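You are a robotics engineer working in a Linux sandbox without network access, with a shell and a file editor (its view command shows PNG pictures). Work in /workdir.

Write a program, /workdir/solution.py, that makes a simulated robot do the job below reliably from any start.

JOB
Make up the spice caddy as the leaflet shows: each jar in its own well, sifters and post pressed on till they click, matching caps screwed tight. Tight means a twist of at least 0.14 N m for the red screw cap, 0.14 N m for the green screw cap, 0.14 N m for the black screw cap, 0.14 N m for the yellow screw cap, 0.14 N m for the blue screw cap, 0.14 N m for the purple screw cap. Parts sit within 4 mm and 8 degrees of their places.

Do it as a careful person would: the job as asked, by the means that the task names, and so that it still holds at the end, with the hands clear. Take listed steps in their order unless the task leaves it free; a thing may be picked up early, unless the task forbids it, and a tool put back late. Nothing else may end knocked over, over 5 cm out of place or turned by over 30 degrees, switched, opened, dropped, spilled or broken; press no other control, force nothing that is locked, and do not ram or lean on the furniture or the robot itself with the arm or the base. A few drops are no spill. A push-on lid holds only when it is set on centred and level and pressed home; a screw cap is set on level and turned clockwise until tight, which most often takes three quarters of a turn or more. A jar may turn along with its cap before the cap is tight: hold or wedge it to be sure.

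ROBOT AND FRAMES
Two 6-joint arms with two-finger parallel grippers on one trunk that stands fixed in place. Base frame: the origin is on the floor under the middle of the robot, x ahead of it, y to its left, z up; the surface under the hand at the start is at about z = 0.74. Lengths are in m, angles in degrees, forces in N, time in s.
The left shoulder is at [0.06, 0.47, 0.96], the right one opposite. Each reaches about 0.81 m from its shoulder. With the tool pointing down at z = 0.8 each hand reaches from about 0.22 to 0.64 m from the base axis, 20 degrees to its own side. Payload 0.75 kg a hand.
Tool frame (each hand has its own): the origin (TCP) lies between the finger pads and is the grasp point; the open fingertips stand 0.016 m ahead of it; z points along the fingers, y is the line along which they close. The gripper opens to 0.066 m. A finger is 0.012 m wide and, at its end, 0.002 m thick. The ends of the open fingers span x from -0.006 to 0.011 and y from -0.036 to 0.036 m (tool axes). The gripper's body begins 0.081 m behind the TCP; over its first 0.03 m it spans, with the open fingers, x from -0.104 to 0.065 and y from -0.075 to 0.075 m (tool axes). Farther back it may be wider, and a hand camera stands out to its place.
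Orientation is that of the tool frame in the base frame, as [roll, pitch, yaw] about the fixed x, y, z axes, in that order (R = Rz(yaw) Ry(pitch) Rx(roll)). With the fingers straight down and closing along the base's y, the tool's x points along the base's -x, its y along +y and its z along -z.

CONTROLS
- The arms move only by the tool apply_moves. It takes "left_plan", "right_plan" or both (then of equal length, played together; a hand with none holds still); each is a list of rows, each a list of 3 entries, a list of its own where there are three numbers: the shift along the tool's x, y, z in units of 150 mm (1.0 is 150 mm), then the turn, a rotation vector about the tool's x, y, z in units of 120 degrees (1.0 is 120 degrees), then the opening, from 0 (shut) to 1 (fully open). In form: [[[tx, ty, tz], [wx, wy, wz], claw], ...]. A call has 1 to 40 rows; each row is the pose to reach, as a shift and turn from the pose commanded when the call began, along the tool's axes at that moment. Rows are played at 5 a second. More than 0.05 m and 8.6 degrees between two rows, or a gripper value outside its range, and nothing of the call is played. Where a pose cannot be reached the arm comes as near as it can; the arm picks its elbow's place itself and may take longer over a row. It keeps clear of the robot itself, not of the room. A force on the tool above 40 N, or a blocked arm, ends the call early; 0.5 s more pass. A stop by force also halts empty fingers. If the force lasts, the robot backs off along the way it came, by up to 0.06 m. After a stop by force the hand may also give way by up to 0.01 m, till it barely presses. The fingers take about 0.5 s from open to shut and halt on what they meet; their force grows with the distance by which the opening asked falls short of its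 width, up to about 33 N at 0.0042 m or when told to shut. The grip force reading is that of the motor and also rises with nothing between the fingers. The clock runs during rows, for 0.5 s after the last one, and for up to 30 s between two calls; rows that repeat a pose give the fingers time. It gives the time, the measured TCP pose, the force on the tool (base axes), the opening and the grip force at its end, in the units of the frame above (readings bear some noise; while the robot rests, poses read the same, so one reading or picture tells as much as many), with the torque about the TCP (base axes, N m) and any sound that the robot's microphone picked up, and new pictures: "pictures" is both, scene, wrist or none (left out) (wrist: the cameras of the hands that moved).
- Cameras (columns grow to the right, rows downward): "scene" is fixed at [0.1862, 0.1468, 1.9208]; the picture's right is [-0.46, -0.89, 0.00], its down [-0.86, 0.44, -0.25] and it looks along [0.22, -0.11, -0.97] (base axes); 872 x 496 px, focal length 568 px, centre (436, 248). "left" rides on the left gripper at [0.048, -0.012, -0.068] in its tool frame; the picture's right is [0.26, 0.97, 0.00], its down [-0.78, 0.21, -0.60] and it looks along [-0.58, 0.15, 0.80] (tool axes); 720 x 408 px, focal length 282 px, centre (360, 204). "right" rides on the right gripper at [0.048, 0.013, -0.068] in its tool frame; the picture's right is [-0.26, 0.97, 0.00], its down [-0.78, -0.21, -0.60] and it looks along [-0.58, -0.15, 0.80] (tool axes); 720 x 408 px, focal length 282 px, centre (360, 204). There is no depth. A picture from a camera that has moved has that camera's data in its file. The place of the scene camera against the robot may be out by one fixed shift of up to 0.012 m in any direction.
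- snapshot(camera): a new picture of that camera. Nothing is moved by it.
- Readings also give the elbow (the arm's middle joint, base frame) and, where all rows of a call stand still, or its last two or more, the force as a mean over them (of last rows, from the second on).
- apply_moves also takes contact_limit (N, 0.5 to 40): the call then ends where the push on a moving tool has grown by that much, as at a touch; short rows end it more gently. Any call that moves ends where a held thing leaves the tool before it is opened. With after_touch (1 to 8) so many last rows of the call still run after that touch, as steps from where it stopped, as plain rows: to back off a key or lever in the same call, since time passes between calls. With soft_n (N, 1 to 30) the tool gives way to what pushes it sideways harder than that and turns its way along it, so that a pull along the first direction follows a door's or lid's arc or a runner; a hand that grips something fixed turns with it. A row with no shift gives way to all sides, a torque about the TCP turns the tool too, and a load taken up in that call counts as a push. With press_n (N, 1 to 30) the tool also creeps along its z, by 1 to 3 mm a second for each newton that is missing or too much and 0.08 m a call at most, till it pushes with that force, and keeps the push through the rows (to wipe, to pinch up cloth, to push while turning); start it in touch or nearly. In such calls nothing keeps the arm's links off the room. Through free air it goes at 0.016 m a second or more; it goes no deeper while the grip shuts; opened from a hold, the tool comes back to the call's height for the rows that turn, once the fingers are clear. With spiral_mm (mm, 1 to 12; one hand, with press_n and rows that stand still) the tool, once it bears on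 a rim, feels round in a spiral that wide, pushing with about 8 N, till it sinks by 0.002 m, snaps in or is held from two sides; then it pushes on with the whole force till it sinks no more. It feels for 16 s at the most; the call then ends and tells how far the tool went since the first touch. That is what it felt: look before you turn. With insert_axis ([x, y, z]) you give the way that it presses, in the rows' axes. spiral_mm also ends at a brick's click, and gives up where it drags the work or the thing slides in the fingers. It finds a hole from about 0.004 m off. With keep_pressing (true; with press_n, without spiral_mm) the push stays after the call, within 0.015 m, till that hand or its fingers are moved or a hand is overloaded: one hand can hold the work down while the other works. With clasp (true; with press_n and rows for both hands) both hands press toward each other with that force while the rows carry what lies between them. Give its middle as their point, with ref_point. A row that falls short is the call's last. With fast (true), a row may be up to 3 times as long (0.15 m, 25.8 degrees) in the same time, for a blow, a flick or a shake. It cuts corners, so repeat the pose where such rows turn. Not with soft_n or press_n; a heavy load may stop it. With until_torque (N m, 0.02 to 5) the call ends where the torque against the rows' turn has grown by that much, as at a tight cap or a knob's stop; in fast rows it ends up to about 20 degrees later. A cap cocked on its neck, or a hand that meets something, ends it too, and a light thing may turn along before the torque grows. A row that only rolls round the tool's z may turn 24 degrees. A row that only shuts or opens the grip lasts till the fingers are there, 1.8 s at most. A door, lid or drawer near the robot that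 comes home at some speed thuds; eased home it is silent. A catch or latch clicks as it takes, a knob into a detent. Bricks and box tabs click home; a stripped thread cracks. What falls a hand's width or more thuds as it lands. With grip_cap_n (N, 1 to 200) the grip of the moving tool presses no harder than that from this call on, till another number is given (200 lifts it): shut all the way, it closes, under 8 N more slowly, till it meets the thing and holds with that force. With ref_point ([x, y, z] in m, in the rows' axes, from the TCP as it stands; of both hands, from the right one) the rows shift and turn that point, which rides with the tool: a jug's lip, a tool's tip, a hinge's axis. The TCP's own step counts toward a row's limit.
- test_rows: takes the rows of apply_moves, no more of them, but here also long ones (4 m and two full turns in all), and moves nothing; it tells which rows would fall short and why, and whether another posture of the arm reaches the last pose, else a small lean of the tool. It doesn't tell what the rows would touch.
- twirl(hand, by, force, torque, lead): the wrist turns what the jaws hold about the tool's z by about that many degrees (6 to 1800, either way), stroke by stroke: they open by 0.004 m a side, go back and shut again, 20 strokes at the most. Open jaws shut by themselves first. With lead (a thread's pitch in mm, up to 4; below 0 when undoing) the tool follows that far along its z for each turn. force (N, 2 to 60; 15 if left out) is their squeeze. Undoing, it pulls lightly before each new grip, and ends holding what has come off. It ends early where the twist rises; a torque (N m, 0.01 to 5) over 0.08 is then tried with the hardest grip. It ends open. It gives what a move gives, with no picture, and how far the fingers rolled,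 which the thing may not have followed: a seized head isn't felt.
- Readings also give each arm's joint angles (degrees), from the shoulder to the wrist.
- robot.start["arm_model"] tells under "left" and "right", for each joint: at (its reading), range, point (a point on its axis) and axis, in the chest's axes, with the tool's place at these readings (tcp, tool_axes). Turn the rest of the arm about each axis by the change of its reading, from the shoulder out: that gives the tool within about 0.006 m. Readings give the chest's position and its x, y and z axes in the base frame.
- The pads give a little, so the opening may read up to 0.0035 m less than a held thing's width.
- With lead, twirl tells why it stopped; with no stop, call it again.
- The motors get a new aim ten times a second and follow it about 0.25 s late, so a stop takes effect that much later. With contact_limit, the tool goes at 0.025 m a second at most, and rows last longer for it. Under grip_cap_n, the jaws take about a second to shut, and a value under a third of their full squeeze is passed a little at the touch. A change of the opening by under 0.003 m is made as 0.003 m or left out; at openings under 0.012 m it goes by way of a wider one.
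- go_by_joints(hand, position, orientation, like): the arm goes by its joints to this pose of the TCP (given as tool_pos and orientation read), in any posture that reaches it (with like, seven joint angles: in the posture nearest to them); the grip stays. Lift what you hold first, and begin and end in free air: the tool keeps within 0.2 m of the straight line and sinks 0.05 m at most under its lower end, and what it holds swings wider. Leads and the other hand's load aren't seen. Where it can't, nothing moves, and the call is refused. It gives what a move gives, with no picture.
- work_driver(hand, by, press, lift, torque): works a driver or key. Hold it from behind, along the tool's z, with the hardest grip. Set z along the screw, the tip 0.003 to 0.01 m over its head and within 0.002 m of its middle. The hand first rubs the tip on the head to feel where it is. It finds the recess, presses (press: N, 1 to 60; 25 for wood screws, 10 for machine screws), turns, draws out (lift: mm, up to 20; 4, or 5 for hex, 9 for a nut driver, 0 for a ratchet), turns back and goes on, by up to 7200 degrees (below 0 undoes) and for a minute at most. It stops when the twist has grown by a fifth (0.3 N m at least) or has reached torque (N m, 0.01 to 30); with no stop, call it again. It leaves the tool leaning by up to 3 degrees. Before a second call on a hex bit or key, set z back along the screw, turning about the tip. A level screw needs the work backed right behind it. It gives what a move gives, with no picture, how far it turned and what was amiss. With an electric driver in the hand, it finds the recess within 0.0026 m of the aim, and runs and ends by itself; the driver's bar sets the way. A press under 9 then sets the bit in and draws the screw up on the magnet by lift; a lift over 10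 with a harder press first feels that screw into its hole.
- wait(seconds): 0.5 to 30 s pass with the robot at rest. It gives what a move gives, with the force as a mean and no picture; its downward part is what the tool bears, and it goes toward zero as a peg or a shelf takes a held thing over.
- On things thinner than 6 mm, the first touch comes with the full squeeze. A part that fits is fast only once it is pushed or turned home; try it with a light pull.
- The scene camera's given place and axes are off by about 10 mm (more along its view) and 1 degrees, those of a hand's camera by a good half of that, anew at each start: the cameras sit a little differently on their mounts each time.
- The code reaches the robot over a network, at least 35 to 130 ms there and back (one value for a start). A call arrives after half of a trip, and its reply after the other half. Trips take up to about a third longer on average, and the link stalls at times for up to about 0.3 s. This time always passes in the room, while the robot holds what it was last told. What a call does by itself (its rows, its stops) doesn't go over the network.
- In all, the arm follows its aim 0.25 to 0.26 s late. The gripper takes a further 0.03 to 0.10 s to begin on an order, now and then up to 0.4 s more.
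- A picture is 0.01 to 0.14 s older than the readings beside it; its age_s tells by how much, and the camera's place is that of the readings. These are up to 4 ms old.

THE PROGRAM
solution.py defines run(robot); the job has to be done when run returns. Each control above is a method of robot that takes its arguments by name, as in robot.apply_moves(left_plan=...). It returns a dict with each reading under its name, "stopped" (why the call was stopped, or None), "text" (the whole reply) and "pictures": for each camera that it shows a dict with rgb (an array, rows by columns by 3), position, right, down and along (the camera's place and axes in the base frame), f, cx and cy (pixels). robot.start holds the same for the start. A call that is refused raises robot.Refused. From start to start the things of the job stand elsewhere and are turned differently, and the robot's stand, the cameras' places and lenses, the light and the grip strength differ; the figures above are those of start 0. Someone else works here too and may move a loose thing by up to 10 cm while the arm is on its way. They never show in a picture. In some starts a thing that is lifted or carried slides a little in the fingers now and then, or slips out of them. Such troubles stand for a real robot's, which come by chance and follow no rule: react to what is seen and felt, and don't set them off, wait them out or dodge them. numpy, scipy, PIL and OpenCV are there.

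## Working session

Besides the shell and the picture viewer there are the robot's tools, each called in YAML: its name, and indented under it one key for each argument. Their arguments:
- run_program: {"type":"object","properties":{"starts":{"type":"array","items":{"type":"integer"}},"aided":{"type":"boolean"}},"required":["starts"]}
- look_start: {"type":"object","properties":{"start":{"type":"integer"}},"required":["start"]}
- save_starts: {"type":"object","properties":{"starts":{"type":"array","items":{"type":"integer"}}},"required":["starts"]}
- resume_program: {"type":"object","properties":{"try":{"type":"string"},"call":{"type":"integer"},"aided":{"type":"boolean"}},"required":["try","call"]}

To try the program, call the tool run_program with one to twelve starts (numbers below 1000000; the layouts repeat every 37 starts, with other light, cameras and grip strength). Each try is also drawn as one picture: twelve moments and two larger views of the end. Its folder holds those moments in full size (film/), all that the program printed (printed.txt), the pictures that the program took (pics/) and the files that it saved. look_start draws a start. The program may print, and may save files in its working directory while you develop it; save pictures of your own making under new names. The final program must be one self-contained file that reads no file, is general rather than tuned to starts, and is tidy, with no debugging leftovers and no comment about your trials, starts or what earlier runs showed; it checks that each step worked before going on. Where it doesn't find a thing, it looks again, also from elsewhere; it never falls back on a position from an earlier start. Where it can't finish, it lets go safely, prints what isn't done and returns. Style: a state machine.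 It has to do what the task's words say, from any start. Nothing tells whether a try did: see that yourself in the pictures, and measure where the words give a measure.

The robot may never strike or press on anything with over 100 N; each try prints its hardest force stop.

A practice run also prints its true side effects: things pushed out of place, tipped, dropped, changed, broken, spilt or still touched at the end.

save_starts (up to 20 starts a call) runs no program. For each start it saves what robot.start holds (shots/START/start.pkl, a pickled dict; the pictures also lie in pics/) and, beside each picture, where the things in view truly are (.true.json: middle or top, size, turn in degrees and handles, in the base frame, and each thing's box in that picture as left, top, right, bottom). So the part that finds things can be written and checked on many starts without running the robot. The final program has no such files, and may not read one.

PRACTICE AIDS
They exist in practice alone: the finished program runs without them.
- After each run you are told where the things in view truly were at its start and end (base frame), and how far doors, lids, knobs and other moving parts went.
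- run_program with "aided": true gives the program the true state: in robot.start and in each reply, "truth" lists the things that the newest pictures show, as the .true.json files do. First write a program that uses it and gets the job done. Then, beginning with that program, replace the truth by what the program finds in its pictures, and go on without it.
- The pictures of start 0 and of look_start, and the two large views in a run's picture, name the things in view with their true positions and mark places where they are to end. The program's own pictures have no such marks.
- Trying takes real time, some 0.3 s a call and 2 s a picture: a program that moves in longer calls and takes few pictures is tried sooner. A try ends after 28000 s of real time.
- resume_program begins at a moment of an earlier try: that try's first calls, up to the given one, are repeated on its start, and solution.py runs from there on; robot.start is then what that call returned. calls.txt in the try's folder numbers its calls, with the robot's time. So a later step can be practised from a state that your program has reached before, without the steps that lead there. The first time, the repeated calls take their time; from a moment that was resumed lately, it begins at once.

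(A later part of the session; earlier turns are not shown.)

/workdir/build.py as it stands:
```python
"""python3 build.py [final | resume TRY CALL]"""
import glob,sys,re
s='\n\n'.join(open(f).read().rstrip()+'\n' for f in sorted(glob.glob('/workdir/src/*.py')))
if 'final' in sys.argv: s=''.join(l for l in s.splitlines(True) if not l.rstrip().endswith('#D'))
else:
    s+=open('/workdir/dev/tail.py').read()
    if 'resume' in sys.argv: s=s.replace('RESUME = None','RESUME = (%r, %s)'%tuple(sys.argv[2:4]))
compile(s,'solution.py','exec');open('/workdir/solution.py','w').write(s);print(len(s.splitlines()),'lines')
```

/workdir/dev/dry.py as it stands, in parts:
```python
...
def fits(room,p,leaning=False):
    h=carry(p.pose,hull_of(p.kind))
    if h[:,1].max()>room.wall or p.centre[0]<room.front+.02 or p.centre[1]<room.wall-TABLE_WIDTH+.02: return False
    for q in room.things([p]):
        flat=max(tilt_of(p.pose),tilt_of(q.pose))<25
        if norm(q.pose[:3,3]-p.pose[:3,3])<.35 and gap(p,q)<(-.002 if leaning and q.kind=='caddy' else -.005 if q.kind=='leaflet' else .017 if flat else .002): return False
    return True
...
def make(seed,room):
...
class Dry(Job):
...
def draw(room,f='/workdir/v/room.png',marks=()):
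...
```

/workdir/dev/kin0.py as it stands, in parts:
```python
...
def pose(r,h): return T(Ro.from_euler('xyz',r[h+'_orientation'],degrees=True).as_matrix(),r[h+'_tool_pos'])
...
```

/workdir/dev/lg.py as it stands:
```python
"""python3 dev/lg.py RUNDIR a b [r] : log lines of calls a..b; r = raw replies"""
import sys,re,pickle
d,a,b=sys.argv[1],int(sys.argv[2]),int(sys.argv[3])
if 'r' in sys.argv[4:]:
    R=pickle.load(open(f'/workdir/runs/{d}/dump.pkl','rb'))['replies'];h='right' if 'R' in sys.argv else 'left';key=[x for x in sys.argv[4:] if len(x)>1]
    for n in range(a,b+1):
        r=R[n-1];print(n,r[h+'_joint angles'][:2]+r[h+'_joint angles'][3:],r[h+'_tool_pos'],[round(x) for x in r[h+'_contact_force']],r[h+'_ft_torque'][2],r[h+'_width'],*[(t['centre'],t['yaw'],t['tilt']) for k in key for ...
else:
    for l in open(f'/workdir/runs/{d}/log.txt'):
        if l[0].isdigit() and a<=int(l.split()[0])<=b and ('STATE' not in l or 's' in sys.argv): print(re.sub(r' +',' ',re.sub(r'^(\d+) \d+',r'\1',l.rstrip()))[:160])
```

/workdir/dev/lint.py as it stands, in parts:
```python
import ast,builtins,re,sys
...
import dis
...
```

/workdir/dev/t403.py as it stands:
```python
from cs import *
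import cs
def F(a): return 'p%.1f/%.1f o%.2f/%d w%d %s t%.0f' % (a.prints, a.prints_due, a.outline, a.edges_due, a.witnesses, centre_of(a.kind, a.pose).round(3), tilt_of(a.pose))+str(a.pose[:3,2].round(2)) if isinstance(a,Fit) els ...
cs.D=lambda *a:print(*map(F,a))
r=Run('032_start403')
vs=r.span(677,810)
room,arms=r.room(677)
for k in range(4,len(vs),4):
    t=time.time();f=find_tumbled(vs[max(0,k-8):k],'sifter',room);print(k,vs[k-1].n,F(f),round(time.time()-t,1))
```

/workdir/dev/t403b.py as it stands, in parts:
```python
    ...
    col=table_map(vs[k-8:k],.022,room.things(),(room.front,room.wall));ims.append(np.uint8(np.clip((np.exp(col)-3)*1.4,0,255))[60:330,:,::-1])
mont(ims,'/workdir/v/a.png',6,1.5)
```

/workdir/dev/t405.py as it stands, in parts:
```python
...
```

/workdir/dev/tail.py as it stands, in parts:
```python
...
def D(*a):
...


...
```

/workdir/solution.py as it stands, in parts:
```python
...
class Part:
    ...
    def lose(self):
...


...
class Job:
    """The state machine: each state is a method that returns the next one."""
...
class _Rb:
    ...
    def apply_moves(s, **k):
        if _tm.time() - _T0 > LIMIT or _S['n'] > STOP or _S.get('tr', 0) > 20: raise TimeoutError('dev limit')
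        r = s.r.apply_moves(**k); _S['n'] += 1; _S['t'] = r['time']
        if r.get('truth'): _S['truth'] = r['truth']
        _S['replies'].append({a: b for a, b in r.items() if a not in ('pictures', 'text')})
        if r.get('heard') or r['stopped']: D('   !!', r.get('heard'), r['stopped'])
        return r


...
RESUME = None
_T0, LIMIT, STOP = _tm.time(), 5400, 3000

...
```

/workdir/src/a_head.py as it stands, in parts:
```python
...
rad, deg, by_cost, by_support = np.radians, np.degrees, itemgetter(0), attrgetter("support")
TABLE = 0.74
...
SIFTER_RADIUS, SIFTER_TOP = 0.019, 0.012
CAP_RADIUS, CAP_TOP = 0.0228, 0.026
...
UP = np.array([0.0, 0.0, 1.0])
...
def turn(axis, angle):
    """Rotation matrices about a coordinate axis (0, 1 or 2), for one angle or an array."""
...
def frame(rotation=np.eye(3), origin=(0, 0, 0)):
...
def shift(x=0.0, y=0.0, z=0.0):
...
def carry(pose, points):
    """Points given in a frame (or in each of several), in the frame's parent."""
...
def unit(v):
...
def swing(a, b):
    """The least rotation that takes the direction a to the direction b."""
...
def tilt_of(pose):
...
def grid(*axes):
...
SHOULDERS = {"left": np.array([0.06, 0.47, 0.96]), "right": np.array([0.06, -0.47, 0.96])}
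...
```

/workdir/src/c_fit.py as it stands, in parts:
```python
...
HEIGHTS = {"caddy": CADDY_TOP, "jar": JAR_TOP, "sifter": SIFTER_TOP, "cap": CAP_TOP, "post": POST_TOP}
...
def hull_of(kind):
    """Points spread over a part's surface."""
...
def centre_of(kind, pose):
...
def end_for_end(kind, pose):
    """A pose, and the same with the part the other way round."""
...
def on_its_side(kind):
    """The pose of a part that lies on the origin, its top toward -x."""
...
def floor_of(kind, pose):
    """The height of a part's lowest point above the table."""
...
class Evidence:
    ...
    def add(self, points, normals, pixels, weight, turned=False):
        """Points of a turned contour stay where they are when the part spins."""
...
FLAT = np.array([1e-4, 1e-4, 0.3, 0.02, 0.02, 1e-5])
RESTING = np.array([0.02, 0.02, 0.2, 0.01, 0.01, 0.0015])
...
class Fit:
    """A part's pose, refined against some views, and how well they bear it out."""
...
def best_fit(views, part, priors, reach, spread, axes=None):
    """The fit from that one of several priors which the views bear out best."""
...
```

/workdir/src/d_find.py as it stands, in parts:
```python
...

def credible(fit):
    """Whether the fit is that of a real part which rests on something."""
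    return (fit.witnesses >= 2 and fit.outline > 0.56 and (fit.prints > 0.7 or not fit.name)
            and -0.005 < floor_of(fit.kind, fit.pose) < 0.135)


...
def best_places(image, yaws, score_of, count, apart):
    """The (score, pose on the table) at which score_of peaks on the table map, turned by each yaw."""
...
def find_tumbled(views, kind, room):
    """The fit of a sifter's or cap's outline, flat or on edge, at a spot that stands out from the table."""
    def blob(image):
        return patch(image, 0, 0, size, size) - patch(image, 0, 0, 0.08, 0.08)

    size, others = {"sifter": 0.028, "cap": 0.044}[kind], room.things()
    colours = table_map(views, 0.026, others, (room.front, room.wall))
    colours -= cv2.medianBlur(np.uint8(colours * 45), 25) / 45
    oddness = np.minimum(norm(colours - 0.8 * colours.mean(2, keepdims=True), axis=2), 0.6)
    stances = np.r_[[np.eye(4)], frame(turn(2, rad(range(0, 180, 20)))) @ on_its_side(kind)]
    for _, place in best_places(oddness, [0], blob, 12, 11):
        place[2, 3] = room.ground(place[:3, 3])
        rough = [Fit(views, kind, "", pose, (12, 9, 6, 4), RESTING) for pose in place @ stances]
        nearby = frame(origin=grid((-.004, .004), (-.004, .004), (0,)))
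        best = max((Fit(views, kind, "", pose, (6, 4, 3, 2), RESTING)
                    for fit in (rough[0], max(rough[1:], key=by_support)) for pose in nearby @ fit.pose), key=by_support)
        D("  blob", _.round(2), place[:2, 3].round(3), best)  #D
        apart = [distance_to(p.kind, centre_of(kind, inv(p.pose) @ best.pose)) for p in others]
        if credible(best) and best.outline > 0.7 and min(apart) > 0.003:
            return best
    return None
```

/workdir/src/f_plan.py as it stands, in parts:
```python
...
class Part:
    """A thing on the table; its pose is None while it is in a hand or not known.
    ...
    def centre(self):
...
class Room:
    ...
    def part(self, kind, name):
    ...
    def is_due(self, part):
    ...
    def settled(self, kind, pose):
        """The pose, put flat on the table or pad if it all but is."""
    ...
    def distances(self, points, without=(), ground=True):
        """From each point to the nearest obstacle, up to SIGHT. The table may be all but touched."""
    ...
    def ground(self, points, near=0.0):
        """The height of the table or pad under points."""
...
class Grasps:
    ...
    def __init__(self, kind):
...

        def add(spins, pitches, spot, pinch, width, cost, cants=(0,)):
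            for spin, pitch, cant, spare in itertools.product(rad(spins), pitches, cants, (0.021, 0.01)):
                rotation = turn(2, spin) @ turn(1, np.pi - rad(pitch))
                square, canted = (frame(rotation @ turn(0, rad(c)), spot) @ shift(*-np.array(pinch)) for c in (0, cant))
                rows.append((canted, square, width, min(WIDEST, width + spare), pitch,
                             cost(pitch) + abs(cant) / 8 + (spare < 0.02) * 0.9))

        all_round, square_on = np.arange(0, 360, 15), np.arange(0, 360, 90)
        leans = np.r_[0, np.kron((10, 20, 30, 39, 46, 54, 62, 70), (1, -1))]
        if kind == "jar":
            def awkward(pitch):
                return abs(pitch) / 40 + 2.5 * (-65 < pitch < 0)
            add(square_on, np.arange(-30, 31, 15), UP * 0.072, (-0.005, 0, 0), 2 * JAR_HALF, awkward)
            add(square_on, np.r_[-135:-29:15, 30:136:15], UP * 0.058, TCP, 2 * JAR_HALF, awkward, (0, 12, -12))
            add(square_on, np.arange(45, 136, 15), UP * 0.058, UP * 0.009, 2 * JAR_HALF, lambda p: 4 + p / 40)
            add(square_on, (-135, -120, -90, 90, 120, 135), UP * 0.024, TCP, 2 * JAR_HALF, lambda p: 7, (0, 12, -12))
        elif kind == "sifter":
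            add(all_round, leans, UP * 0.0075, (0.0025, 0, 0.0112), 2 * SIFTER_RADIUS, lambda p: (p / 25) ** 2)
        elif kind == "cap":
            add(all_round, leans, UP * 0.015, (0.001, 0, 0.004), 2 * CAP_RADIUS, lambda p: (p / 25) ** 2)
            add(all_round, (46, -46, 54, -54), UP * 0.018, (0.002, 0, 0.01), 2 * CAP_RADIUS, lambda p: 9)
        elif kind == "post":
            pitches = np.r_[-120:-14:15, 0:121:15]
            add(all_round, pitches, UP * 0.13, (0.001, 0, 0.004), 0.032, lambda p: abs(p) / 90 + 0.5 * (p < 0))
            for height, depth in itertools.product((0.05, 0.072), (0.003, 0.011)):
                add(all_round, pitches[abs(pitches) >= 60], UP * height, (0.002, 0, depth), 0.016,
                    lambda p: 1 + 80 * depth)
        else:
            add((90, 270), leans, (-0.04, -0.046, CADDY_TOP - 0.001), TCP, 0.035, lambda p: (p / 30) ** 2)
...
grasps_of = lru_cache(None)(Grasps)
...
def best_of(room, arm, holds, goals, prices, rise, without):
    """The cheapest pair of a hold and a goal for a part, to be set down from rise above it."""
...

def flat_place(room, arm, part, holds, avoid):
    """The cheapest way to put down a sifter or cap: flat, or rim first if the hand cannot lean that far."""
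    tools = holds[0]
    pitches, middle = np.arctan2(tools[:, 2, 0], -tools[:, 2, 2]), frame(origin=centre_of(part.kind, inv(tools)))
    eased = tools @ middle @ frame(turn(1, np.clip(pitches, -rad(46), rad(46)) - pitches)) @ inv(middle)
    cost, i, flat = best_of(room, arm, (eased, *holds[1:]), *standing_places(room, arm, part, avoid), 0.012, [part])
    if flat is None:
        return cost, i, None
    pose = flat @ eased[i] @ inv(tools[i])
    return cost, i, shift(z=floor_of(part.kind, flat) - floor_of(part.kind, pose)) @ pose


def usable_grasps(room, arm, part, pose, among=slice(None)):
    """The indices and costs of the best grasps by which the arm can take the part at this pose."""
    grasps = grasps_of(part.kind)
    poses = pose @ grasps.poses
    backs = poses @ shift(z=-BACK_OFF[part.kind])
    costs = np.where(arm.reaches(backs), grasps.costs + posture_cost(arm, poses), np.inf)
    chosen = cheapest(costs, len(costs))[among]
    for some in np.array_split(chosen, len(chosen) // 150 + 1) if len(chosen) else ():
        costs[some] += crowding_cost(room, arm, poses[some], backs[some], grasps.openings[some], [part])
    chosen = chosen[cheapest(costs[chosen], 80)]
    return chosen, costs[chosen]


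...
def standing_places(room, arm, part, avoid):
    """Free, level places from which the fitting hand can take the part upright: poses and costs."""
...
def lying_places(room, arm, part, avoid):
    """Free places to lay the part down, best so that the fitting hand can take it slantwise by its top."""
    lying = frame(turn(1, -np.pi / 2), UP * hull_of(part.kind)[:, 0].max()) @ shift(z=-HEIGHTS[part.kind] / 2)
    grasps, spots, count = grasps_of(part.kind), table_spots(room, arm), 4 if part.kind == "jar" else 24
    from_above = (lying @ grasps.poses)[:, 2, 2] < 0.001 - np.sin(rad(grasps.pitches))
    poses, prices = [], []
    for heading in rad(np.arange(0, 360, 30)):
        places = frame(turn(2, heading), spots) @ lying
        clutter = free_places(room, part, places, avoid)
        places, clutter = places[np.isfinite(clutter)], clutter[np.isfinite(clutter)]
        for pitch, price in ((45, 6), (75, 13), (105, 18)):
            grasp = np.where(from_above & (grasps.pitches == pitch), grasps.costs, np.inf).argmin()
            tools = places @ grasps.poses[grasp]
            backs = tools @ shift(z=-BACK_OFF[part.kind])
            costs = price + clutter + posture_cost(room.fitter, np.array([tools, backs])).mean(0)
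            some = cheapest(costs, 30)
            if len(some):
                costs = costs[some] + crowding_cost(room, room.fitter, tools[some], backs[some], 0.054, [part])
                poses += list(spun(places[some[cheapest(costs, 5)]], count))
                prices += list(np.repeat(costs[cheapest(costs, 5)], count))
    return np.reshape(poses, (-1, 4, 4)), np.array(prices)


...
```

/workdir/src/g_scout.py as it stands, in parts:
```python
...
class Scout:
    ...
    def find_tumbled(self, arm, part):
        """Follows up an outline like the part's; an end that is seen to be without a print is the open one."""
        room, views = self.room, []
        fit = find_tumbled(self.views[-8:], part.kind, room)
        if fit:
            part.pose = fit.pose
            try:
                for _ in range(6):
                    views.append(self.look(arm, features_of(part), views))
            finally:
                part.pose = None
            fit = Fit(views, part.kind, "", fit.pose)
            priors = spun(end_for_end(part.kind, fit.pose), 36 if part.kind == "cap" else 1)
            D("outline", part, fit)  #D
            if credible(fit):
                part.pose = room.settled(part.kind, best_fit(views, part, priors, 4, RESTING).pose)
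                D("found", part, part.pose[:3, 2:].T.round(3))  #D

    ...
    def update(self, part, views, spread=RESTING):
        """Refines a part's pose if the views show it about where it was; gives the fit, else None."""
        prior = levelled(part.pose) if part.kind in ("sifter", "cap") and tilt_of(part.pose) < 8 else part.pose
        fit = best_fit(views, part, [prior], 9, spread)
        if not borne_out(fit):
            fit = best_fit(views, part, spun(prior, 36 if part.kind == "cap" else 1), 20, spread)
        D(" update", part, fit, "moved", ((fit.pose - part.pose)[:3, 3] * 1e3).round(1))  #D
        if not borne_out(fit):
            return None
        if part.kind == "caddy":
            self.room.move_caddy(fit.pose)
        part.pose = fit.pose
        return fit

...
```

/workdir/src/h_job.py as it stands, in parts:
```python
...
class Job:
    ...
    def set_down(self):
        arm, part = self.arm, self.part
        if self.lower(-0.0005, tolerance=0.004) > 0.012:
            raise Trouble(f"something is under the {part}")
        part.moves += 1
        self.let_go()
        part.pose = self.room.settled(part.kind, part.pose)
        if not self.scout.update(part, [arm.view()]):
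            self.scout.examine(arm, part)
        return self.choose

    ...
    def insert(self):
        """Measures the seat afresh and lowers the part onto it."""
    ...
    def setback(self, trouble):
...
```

```bash
cd /workdir; cat > /tmp/e1.py <<'E'
import sys; sys.path.insert(0,'/workdir')
from dev.ed import *
sub('d','(12, 9, 6, 4), RESTING)','(12, 9, 6, 4), FLAT)')
sub('d','(6, 4, 3, 2), RESTING)','(4, 3, 2), RESTING)')
sub('d','if credible(best) and best.outline > 0.7 and min(apart) > 0.003:','if credible(best, 0.7) and min(apart) > 0.003:')
sub('d','def credible(fit):','def credible(fit, outline=0.56):')
sub('d','fit.outline > 0.56 and','fit.outline > outline and')
sub('g','if credible(fit):','if credible(fit, 0.66):')
E
python3 /tmp/e1.py; cd dev; 
(python3 t405.py 032_start402 032_start404; python3 t403.py | grep -v blob ) & python3 t405.py 032_start409 032_start407 032_start400 > /tmp/o2; wait; cat /tmp/o2
```

```text
402 mustard sifter true o0.82/116 w4 t1 | cand [(4, 9, 'o0.54/117 w2 t1')]
402 thyme sifter true o0.92/218 w6 t1 | cand []
404 onion sifter true o0.52/57 w1 t13 | cand [(1, 16, 'o0.40/53 w0 t91')]
404 salt sifter true o0.88/253 w7 t3 | cand [(4, 6, 'o0.44/252 w3 t1')]
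404 thyme sifter true o0.88/121 w3 t0 | cand [(3, 4, 'o0.44/132 w1 t92')]
404 thyme cap true o0.85/321 w6 t13 | cand [(1, 2, 'o0.52/321 w3 t8')]
4 685 None 1.5
8 693 p0.0/0.0 o0.93/116 w3 [0.61  0.226 0.758] t90[ 0.89 -0.46  0.01] 0.5
12 700 p0.0/0.0 o0.83/170 w4 [0.606 0.227 0.76 ] t89[ 0.88 -0.48  0.02] 1.0
16 708 p0.0/0.0 o0.78/304 w6 [0.607 0.227 0.759] t90[ 0.87 -0.49 -0.  ] 2.1
20 717 p0.0/0.0 o0.80/377 w8 [0.608 0.227 0.76 ] t90[ 0.88 -0.48  0.01] 2.0
24 726 p0.0/0.0 o0.80/368 w8 [0.607 0.227 0.759] t89[-0.87  0.49  0.02] 2.1
28 734 p0.0/0.0 o0.75/239 w5 [0.607 0.227 0.759] t89[-0.87  0.48  0.02] 1.7
32 742 p0.0/0.0 o0.87/196 w4 [0.608 0.227 0.759] t90[ 0.89 -0.46  0.01] 0.9
36 750 p0.0/0.0 o0.92/260 w5 [0.608 0.227 0.759] t90[ 0.89 -0.46  0.  ] 1.8
40 758 None 3.3
44 766 None 2.8
48 774 None 2.5
52 783 None 2.2
56 791 p0.0/0.0 o0.85/189 w4 [0.608 0.227 0.759] t91[ 0.88 -0.48 -0.02] 0.9
60 801 p0.0/0.0 o0.84/279 w5 [0.608 0.227 0.76 ] t90[ 0.87 -0.5  -0.  ] 0.7
64 808 p0.0/0.0 o0.82/197 w4 [0.608 0.227 0.76 ] t90[ 0.87 -0.49 -0.  ] 0.7
409 salt sifter true o0.84/167 w5 t3 | cand [(2, 3, 'o0.50/172 w3 t2')]
409 mustard sifter true o0.85/41 w1 t1 | cand []
409 paprika sifter true o0.85/201 w5 t1 | cand [(6, 6, 'o0.62/209 w3 t1')]
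409 onion cap true o0.90/321 w6 t1 | cand [(0, 26, 'o0.38/343 w1 t2')]
409 salt cap true o0.88/377 w7 t19 | cand [(0, 6, 'o0.53/370 w4 t6')]
409 thyme cap true o0.91/231 w5 t2 | cand [(0, 23, 'o0.30/198 w0 t5')]
407 onion sifter true o0.89/258 w7 t1 | cand [(2, 16, 'o0.39/253 w0 t3')]
407 pepper sifter true o0.89/229 w6 t1 | cand [(2, 3, 'o0.63/228 w3 t1')]
407 thyme sifter true o0.82/152 w5 t2 | cand [(2, 5, 'o0.62/152 w2 t1')]
407 paprika sifter true o0.80/46 w2 t3 | cand [(2, 21, 'o0.33/62 w0 t87')]
400 salt sifter true o0.85/257 w7 t0 | cand [(10, 10, 'o0.46/250 w2 t5')]
400 mustard sifter true o0.86/205 w6 t1 | cand [(10, 7, 'o0.35/201 w1 t1')]
400 paprika sifter true o0.88/270 w8 t1 | cand [(8, 2, 'o0.61/270 w6 t0')]
400 thyme cap true o0.96/304 w7 t2 | cand [(3, 22, 'o0.38/327 w0 t88')]
```

```bash
cd /workdir; cat > /tmp/e1.py <<'E'
import sys; sys.path.insert(0,'/workdir')
from dev.ed import *
cut('d','    stances = np.r_[[np.eye(4)]','        D("  blob"','''    on_edge = frame(turn(2, rad(range(0, 180, 20)))) @ on_its_side(kind)
    flat = frame(origin=grid(*[np.linspace(-0.012, 0.012, 5)] * 2, (0,)))
    for _, place in best_places(oddness, [0], blob, 12, 11):
        place[2, 3] = room.ground(place[:3, 3])
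        rough = max((Fit(views, kind, "", pose, (12, 9, 6, 4), FLAT) for pose in place @ on_edge), key=by_support)
        best = best_fit(views, Part(kind), [rough.pose, *place @ flat], 4, RESTING)
''')
E
python3 /tmp/e1.py; cd dev; 
(python3 t405.py 032_start402 032_start404; python3 t403.py | grep -v blob ) & python3 t405.py 032_start409 032_start407 032_start400 > /tmp/o2; wait; cat /tmp/o2
```

```text
402 thyme sifter true o0.92/218 w6 t1 | cand []
404 onion sifter true o0.52/57 w1 t13 | cand [(1, 16, 'o0.74/42 w1 t0')]
4 685 None 2.9
8 693 p0.0/0.0 o0.93/116 w3 [0.61  0.226 0.757] t90[ 0.89 -0.45  0.  ] 0.9
12 700 p0.0/0.0 o0.83/172 w4 [0.606 0.227 0.76 ] t89[ 0.88 -0.48  0.02] 1.9
16 708 p0.0/0.0 o0.78/304 w6 [0.607 0.227 0.759] t90[ 0.87 -0.49 -0.  ] 4.2
20 717 p0.0/0.0 o0.77/376 w8 [0.608 0.227 0.76 ] t90[ 0.88 -0.48  0.  ] 4.0
24 726 p0.0/0.0 o0.80/370 w8 [0.607 0.227 0.759] t89[-0.87  0.49  0.02] 4.2
28 734 p0.0/0.0 o0.81/254 w5 [0.607 0.227 0.759] t89[-0.87  0.49  0.02] 3.4
32 742 p0.0/0.0 o0.88/196 w4 [0.609 0.225 0.758] t89[ 0.87 -0.48  0.02] 1.7
36 750 p0.0/0.0 o0.92/259 w5 [0.608 0.227 0.759] t90[ 0.89 -0.46  0.01] 3.6
40 758 None 6.5
44 766 None 5.7
48 774 p0.0/0.0 o0.81/181 w4 [0.607 0.227 0.759] t91[ 0.87 -0.49 -0.02] 5.0
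52 783 p0.0/0.0 o0.84/241 w5 [0.607 0.227 0.759] t88[-0.87  0.49  0.03] 3.7
56 791 p0.0/0.0 o0.85/189 w4 [0.608 0.227 0.759] t91[ 0.87 -0.49 -0.02] 1.9
60 801 p0.0/0.0 o0.83/279 w5 [0.608 0.227 0.759] t90[ 0.87 -0.49 -0.  ] 1.3
64 808 p0.0/0.0 o0.82/194 w4 [0.608 0.227 0.76 ] t90[ 0.87 -0.5  -0.  ] 1.4
409 mustard sifter true o0.85/41 w1 t1 | cand []
409 onion cap true o0.90/321 w6 t1 | cand [(0, 26, 'o0.42/328 w2 t5')]
409 salt cap true o0.88/377 w7 t19 | cand [(0, 6, 'o0.56/367 w5 t4')]
409 thyme cap true o0.91/231 w5 t2 | cand [(0, 23, 'o0.60/227 w2 t1')]
407 paprika sifter true o0.80/46 w2 t3 | cand [(2, 21, 'o0.48/57 w0 t0')]
```

```bash
cd /workdir; cat > /tmp/e1.py <<'E'
import sys; sys.path.insert(0,'/workdir')
from dev.ed import *
sub('f','''        leans = np.r_[0, np.kron((10, 20, 30, 39, 46, 54, 62, 70), (1, -1))]
''','''        leans = np.r_[0, np.kron((10, 20, 30, 39, 46, 54, 62, 70), (1, -1))]
        sideways, from_below = np.kron((75, 90, 105, 120), (1, -1)), np.kron((126, 134, 141), (1, -1))
''')
sub('f','''            add(all_round, leans, UP * 0.0075, (0.0025, 0, 0.0112), 2 * SIFTER_RADIUS, lambda p: (p / 25) ** 2)
        elif kind == "cap":
            add(all_round, leans, UP * 0.015, (0.001, 0, 0.004), 2 * CAP_RADIUS, lambda p: (p / 25) ** 2)
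''','''            add(all_round, leans, UP * 0.0075, (0.0025, 0, 0.0112), 2 * SIFTER_RADIUS, slanting)
            add(all_round, sideways, UP * 0.006, (0.002, 0, 0.006), 2 * SIFTER_RADIUS, slanting)
            add(all_round, from_below, UP * 0.0045, (0.0025, 0, 0.0112), 2 * SIFTER_RADIUS, slanting)
        elif kind == "cap":
            add(all_round, leans, UP * 0.015, (0.001, 0, 0.004), 2 * CAP_RADIUS, slanting)
            add(all_round, np.r_[sideways, from_below], UP * 0.012, (0.002, 0, 0.006), 2 * CAP_RADIUS, slanting)
''')
sub('f','''        all_round, square_on =''','''        def slanting(pitch):
            return (pitch / 25) ** 2

        all_round, square_on =''')
cut('f','def flat_place','def usable_grasps','''def flat_place(room, arm, part, holds, avoid):
    """The cheapest way to put down a sifter or cap: flat, else rim first, or on edge if it is held from below."""
    tools = holds[0]
    pitches, middle = np.arctan2(tools[:, 2, 0], -tools[:, 2, 2]), frame(origin=centre_of(part.kind, inv(tools)))
    tips = np.sign(pitches) * np.where(abs(pitches) > rad(97), np.pi / 2, np.maximum(0, abs(pitches) - rad(46)))
    tipped = tools @ middle @ frame(turn(1, -tips)) @ inv(tools @ middle)
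    tipped[:, 2, 3] -= TABLE + floor_of(part.kind, tipped)
    places = standing_places(room, arm, part, avoid)
    cost, i, place = best_of(room, arm, (tipped @ tools, *holds[1:]), *places, 0.012, [part])
    return cost, i, None if place is None else place @ tipped[i]


def toppled(kind, pose):
    """How a sifter or cap comes to rest that is let go of on its rim."""
    axis, pivot = pose[:3, 2], frame(origin=min(carry(pose, hull_of(kind)), key=itemgetter(2)))
    rest = unit(axis * (1, 1, 0)) if abs(axis[2]) < 0.5 else UP * np.sign(axis[2])
    return pivot @ frame(swing(axis, rest)) @ inv(pivot) @ pose


''')
sub('f','''    lying = frame(turn(1, -np.pi / 2), UP * hull_of(part.kind)[:, 0].max()) @ shift(z=-HEIGHTS[part.kind] / 2)
''','''    lying = on_its_side(part.kind)
''')
sub('h','''        part.pose = self.room.settled(part.kind, part.pose)
        if not self.scout.update''','''        part.pose = self.room.settled(part.kind, toppled(part.kind, part.pose) if part.kind in LIDS else part.pose)
        if not self.scout.update''')
for f in 'fgh': sub(f,'kind in ("sifter", "cap")','kind in LIDS')
sub('a','''WELLS =''','''LIDS = ("sifter", "cap")
WELLS =''')
E
python3 /tmp/e1.py; grep -n "LIDS" src/*; cat > dev/t406.py <<'E'
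"""dry run with a tumbled lid"""
from dry import *
def go(seed,v=False):
    j=Dry(NS(Refused=Trouble,seed=seed));j.mapped=True;R=j.R=make(seed,j.room);j.note=[];j.victim=None;room=j.room
    cs.D=lambda *a:0;state=j.choose;p=room.loose[6+R.integers(12)];done=False;tr=[];log=[]
    while state!=j.finish and not p.done:
        if state==j.choose and not done and room.is_due(p) and min(filter(room.is_due,room.loose),key=attrgetter('rank')) is p:
            done=True;up=R.random()<.5
            for _ in range(500):
                p.pose=shift(*room.caddy.pose[:2,3]+R.normal(0,.15,2),TABLE)@frame(turn(2,R.uniform(0,7)))@(end_for_end(p.kind,np.eye(4))[1] if up else on_its_side(p.kind))@frame(turn(2,R.uniform(0,7)))
                if rest(room,p) and fits(room,p) and min(norm((p.centre-s)[:2]) for s in SHOULDERS.values())<.72: break
            start=(p.centre.round(2),int(tilt_of(p.pose)),round(min(norm((p.centre-s)[:2]) for s in SHOULDERS.values()),2),'gap %.3f'%room.distances(p.centre[None],[p],False)[0]);p.moves=0
            if v: cs.D=lambda *a:print(*a)
        try:
            if done and state==j.take and j.part is p: log.append((j.arm.side[0],int(grasps_of(p.kind).pitches[j.grasp]),int(tilt_of(p.pose))))
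            state=state()
        except Trouble as e:
            if done: tr.append(str(e)[9:30])
            state=j.setback(e)
    print(seed,'OK ' if p.done else 'BAD',p,*start,log,{k:tr.count(k) for k in tr} or '',flush=True)
    if v: draw(room)
for seed in range(int(sys.argv[1]),int(sys.argv[2])): go(seed,'v' in sys.argv)
E
cd dev; (timeout 560 python3 t406.py 1000 1012 & timeout 560 python3 t406.py 1100 1112 > /tmp/o2; wait; cat /tmp/o2)
```

```text
src/a_head.py:24:LIDS = ("sifter", "cap")
src/f_plan.py:4:SOLIDS = {
src/f_plan.py:31:    return np.min([box_distance(points, *solid) for solid in SOLIDS[kind]], 0)
src/f_plan.py:131:            size = SIGHT + max(norm(np.abs(middle) + half) for middle, half, _ in SOLIDS[thing.kind])
src/f_plan.py:329:    if part.kind in LIDS:
src/g_scout.py:209:        prior = levelled(part.pose) if part.kind in LIDS and tilt_of(part.pose) < 8 else part.pose
src/h_job.py:52:            if part.pose is None and part.kind in LIDS:
src/h_job.py:190:        part.pose = self.room.settled(part.kind, toppled(part.kind, part.pose) if part.kind in LIDS else part.pose)
1000 OK  mustard cap [0.48 0.04 0.76] 90 0.6 gap 0.031 [('l', 54, 90), ('l', 0, 0)] 
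1001 OK  mustard sifter [ 0.44 -0.04  0.75] 180 0.58 gap 0.059 [('r', -126, 180), ('l', -70, 90), ('l', 0, 0)] 
1002 OK  onion sifter [ 0.59 -0.24  0.77] 90 0.58 gap 0.029 [('r', -54, 90), ('l', 0, 0)] 
1003 OK  salt cap [0.52 0.16 0.75] 180 0.56 gap 0.034 [('l', -134, 180), ('l', -39, 90), ('l', 0, 0)] {'no way to take the sa': 1}
1004 OK  mustard sifter [0.61 0.16 0.76] 90 0.63 gap 0.049 [('l', -70, 90), ('l', 0, 0)] 
1005 OK  mustard cap [0.57 0.12 0.75] 180 0.62 gap 0.043 [('l', -141, 180), ('l', -39, 90), ('l', 0, 0)] {'no way to take the mu': 1}
1006 OK  mustard sifter [ 0.42 -0.07  0.76] 90 0.54 gap 0.080 [('r', 39, 90), ('l', 10, 0)] 
1007 OK  onion cap [0.58 0.43 0.77] 90 0.52 gap 0.080 [('l', -46, 90), ('l', 0, 0)] 
1008 OK  pepper sifter [0.52 0.39 0.77] 90 0.46 gap 0.080 [('l', 46, 90), ('l', 0, 0)] 
1100 OK  paprika cap [0.48 0.41 0.76] 180 0.43 gap 0.080 [('l', -126, 180), ('l', -39, 90), ('l', 0, 0)] 
1101 OK  onion cap [ 0.37 -0.02  0.75] 180 0.55 gap 0.056 [('r', -126, 180), ('l', -75, 89), ('l', 0, 0)] 
1102 OK  onion cap [0.62 0.1  0.76] 90 0.67 gap 0.080 [('l', 120, 90), ('l', -30, 90), ('l', 0, 0)] 
1103 OK  pepper sifter [0.63 0.1  0.75] 180 0.68 gap 0.046 [('l', -134, 180), ('l', 39, 89), ('l', 0, 0)] 
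1104 OK  salt sifter [0.55 0.35 0.77] 90 0.51 gap 0.069 [('l', 62, 90), ('l', 0, 0)] 
1105 OK  thyme sifter [0.58 0.27 0.75] 180 0.55 gap 0.071 [('l', -134, 180), ('l', 54, 90), ('l', 0, 0)] 
1106 OK  thyme sifter [0.59 0.1  0.76] 90 0.65 gap 0.064 [('l', -105, 90), ('l', -39, 90), ('l', 0, 0)] 
1107 OK  onion sifter [0.48 0.5  0.76] 180 0.42 gap 0.080 [('l', -126, 180), ('l', -39, 89), ('l', 0, 0)] 
1108 OK  onion cap [0.28 0.12 0.75] 180 0.41 gap 0.056 [('l', 134, 180), ('l', -39, 90), ('l', 0, 0)] 
```

```bash
cd /workdir; sed -i 's/^LIDS = /TOPS = /' src/a_head.py; sed -i 's/ in LIDS/ in TOPS/' src/*.py; grep -c "TOPS" src/*; python3 build.py resume 032_start403 677; sed -i 's/5400, 3000/5400, 860/' solution.py; python3 dev/lint.py
```

```text
src/a_head.py:1
src/b_print.py:0
src/c_fit.py:0
src/d_find.py:0
src/e_arm.py:0
src/f_plan.py:1
src/g_scout.py:1
src/h_job.py:2
2612 lines
unused []
long lines 12
```

resume_program:
  try: "032_start403"
  call: 677
  aided: true

```text
start 403: the program ran to its end; ended at 1221 s after 184 calls; force stops 0; side effects: sc onion sifter is still touched; picture: runs/033_start403/film.png
truly, at the start (base frame, m): spice caddy middle [0.529, 0.056, 0.769], turned -80.0 degrees; square paprika jar middle [0.358, 0.365, 0.802], turned 9.0 degrees; square thyme jar middle [0.47, 0.641, 0.762], turned -98.0 degrees; square pepper jar middle [0.361, 0.613, 0.792], turned 154.0 degrees; square mustard jar middle [0.532, 0.476, 0.802], turned -96.0 degrees; square salt jar middle [0.467, 0.235, 0.762], turned 10.0 degrees; square onion jar middle [0.31, 0.226, 0.792], turned -171.0 degrees; sifter middle [0.327, 0.147, 0.746], turned -49.0 degrees; red screw cap middle [0.599, -0.383, 0.753], turned 38.0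 degrees; sifter middle [0.303, -0.24, 0.756], turned -120.0 degrees; green screw cap middle [0.342, -0.131, 0.763], turned 121.0 degrees; sifter middle [0.436, -0.319, 0.756], turned 58.0 degrees; black screw cap middle [0.679, -0.323, 0.753], turned -179.0 degrees; sifter middle [0.524, -0.409, 0.746], turned 151.0 degrees; yellow screw cap middle [0.498, -0.315, 0.763], turned -89.0 degrees; sifter middle [0.293, 0.022, 0.746], turned 80.0 degrees
truly, at the end (base frame, m): spice caddy middle [0.423, 0.154, 0.769], turned -82.0 degrees; square paprika jar middle [0.365, 0.226, 0.802], turned -82.0 degrees; square thyme jar middle [0.378, 0.146, 0.802], turned 9.0 degrees; square pepper jar middle [0.389, 0.067, 0.802], turned 98.0 degrees; square mustard jar middle [0.457, 0.239, 0.802], turned -172.0 degrees; square salt jar middle [0.468, 0.159, 0.802], turned -172.0 degrees; square onion jar middle [0.479, 0.082, 0.802], turned -172.0 degrees; sifter middle [0.468, 0.159, 0.851], turned -51.0 degrees; red screw cap middle [0.599, -0.383, 0.753], turned 38.0 degrees; sifter middle [0.457, 0.239, 0.851], turned 101.0 degrees; green screw cap middle [0.342, -0.131, 0.763], turned 121.0 degrees; sifter middle [0.389, 0.067, 0.851], turned 174.0 degrees; black screw cap middle [0.679, -0.323, 0.753], turned -179.0 degrees; sifter middle [0.524, -0.409, 0.746], turned 151.0 degrees; yellow screw cap middle [0.498, -0.315, 0.763], turned -89.0 degrees; sifter middle [0.479, 0.082, 0.851], turned 53.0 degrees
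                                            ^^^^^^^^^^^^^^^^^^^^^^^^^^^^^^^
TimeoutError: dev limit
```

```bash
cd /workdir; python3 dev/lg.py 033_start403 677 790 | grep -v "blob" | cut -c1-200 | head -70
```

```text
697 outline mustard sifter p0.0/0.0 o0.83/261 w6 [0.6079 0.2268 0.7599] t89.9 err[0 1 1] tt90 #-1
697 found mustard sifter [[ 0.878 -0.478 0. ]
697 plans mustard sifter [(20.8, 'left', 105, False)]
701 update mustard sifter p0.0/0.0 o0.63/94 w2 [0.6087 0.2259 0.7585] t88.9 err[ 1 0 -1] tt90 #3 moved [ 0.7 -1.1 -0.6]
708 creep 20.4/0.5 7.1/3.2 4.8/1.8 4.3/1.6 3.1/0.8 0.1/0.3 [-9. 4. 2.]
709 grip 0.0365
711 hold mustard sifter p0.0/0.0 o0.76/28 w1 [0.6105 0.2237 0.7791] t89.8 err[ 1 0 -2] tt90 #6 slid [ 0.4 1.2 0.4 -0.7 -0.1 1.3] 0.0365
713 hold mustard sifter p0.0/0.0 o0.69/27 w1 [0.545 0.4376 0.7988] t88.3 err[0 1 0] tt90 #7 slid [ 0.4 -1.2 0.8 1.4 -0.3 -2.6] 0.0362
718 creep 14.9/1.1 10.0/2.2 6.2/2.0 2.1/0.3 0.8/0.6 [-6. 1. 3.]
723 update mustard sifter p0.0/0.0 o0.87/47 w1 [0.5447 0.4424 0.7693] t88.8 err[0 0 0] tt90 #12 moved [-0.6 2.6 0.3]
723 plans mustard sifter [(11.4, 'left', 70, False)]
727 update mustard sifter p0.0/0.0 o0.81/88 w2 [0.544 0.4423 0.7694] t89.2 err[-1 0 0] tt90 #13 moved [-0.7 0. 0.1]
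731 creep 21.3/0.9 9.2/0.7 0.4/0.8 [11. -1. -3.]
732 grip 0.0365
734 hold mustard sifter p0.0/0.0 o0.73/36 w1 [0.545 0.4424 0.7882] t89.6 err[ 0 1 -3] tt90 #14 slid [-0.4 -0.1 -1.1 -2.9 0.3 3.5] 0.0365
736 hold mustard sifter p0.0/0.0 o0.83/36 w1 [0.4678 0.4601 0.7916] t24.5 err[-2 2 0] tt25 #16 slid [ 0.3 0.1 0.8 0.9 -0.2 -1.5] 0.0365
740 creep 13.3/0.9 6.1/0.2 2.2/0.7 0.4/0.8 [-6. 2. 4.]
745 update mustard sifter p1.0/1.0 o0.80/39 w1 [0.4673 0.4577 0.7557] t0.1 err[-1 1 0] tt0 #18 moved [-0.7 0.3 -0.3]
745 plans mustard sifter [(0.0, 'left', 0, True)]
749 update mustard sifter p2.0/2.0 o0.78/72 w2 [0.4682 0.4572 0.7559] t0.5 err[0 0 0] tt0 #19 moved [ 1. -0.6 0.2]
755 creep 20.5/1.0 8.4/0.4 3.6/0.4 1.5/0.8 -0.2/0.6 [ 1. -1. 2.]
756 grip 0.0365
758 hold mustard sifter p1.0/1.0 o0.78/24 w1 [0.4689 0.4571 0.7825] t0.4 err[0 0 0] tt0 #21 slid [-0.1 0.9 -0.2 0.6 -0.2 -0.9] 0.0365
762 update mustard jar p1.0/1.0 o0.70/65 w2 [0.4556 0.2398 0.8015] t1.2 err[-1 1 0] tt0 #22 moved [-2.1 0.1 -0.6]
764 hold mustard sifter p1.0/1.0 o0.82/24 w1 [0.4579 0.2416 0.8758] t0.2 err[0 1 1] tt0 #23 slid [ 0.1 0.1 -0.1 0.1 -0. -0.2] 0.0365
767 creep 7.4/2.0 4.8/0.8 1.3/1.0 [1. 0. 2.]
770 creep 5.0/0.5 4.6/0.2 0.9/0.6 [ 1. -1. 2.]
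773 creep 3.1/0.5 3.0/0.5 2.8/0.8 [-1. 1. 15.]
774 press 9 [ 2.1 -2.4 17. ] 0.8637
775 !! snap None
775 press 15 [ 3. -1.8 21.7] 0.8626 snap
779 plans pepper sifter [(1.0, 'right', 20, True)]
784 update pepper sifter p2.0/2.0 o0.89/78 w2 [ 0.4375 -0.3183 0.7558] t0.2 err[1 1 0] tt0 #25 moved [-0.3 0.3 -0.2]
```

```bash
cd /workdir; cat > dev/tumble.py <<'E'

# practice hook: turn parts over, then forget them
TUMBLE = {('sifter', 'PEPPER'): 2, ('cap', 'ONION'): 2, ('cap', 'SALT'): 1, ('cap', 'PEPPER'): 2, ('cap', 'THYME'): 1, ('cap', 'MUSTARD'): 2, ('cap', 'PAPRIKA'): 1}
BLIND = {}
_ev = evidence_of
def evidence_of(view, kind, name, pose, reach):
    if (kind, name) in BLIND: return _ev(view, kind, '', pose, min(reach, 6))
    return _ev(view, kind, name, pose, reach)
_plan = Job.plan
def plan(s):
    p = s.part; k = p.kind, p.name
    if k in TUMBLE:
        BLIND[k] = TUMBLE.pop(k); p.pose = end_for_end(p.kind, p.pose)[1]; D('HOOK flip', p)
    elif k in BLIND and tilt_of(p.pose) < (20 if BLIND[k] == 2 else 110):
        del BLIND[k]; p.lose(); p.moves, p.failures = 0, 1; p.last_seen = p.last_seen + (.03, -.04, .15); D('HOOK forget', p)
        return s.choose
    return _plan(s)
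Job.plan = plan
E
python3 build.py resume 032_start403 677; cat dev/tumble.py >> solution.py; sed -i "s/_S.get('tr', 0) > 20/_S.get('tr', 0) > 30/" solution.py
```

```text
2612 lines
```

resume_program:
  try: "032_start403"
  call: 677
  aided: true

```text
start 403: the program ran to its end; ended at 4548 s after 2324 calls; force stops 0; side effects: none; picture: runs/034_start403/film.png
truly, at the start (base frame, m): spice caddy middle [0.529, 0.056, 0.769], turned -80.0 degrees; square paprika jar middle [0.358, 0.365, 0.802], turned 9.0 degrees; square thyme jar middle [0.47, 0.641, 0.762], turned -98.0 degrees; square pepper jar middle [0.361, 0.613, 0.792], turned 154.0 degrees; square mustard jar middle [0.532, 0.476, 0.802], turned -96.0 degrees; square salt jar middle [0.467, 0.235, 0.762], turned 10.0 degrees; square onion jar middle [0.31, 0.226, 0.792], turned -171.0 degrees; sifter middle [0.327, 0.147, 0.746], turned -49.0 degrees; red screw cap middle [0.599, -0.383, 0.753], turned 38.0 degrees; sifter middle [0.303, -0.24, 0.756], turned -120.0 degrees; green screw cap middle [0.342, -0.131, 0.763], turned 121.0 degrees; sifter middle [0.436, -0.319, 0.756], turned 58.0 degrees; black screw cap middle [0.679, -0.323, 0.753], turned -179.0 degrees; sifter middle [0.524, -0.409, 0.746], turned 151.0 degrees; yellow screw cap middle [0.498, -0.315, 0.763], turned -89.0 degrees; sifter middle [0.293, 0.022, 0.746], turned 80.0 degrees
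truly, at the end (base frame, m): spice caddy middle [0.422, 0.154, 0.769], turned -82.0 degrees; square paprika jar middle [0.365, 0.226, 0.802], turned -84.0 degrees; square thyme jar middle [0.377, 0.147, 0.802], turned 6.0 degrees; square mustard jar middle [0.456, 0.24, 0.802], turned -174.0 degrees; square salt jar middle [0.468, 0.161, 0.802], turned -174.0 degrees; red screw cap middle [0.365, 0.226, 0.847], turned 5.0 degrees; green screw cap middle [0.377, 0.147, 0.847], turned 7.0 degrees; sifter middle [0.389, 0.067, 0.851], turned -21.0 degrees; black screw cap middle [0.466, 0.399, 0.763], turned -20.0 degrees; yellow screw cap middle [0.456, 0.24, 0.847], turned 125.0 degrees; blue screw cap middle [0.468, 0.161, 0.847], turned 21.0 degrees; purple screw cap middle [0.48, 0.081, 0.847], turned 128.0 degrees; carrying post middle [0.581, 0.319, 0.762], turned 51.0 degrees; slate board middle [0.468, 0.443, 0.745], turned -103.0 degrees; tea light middle [0.4, -0.567, 0.748], turned -90.0 degrees; gravy crock middle [0.335, -0.662, 0.768], turned -90.0 degrees
                                            ^^^^^^^^^^^^^^^^^^^^^^^^^^^^^^^
TimeoutError: dev limit
```

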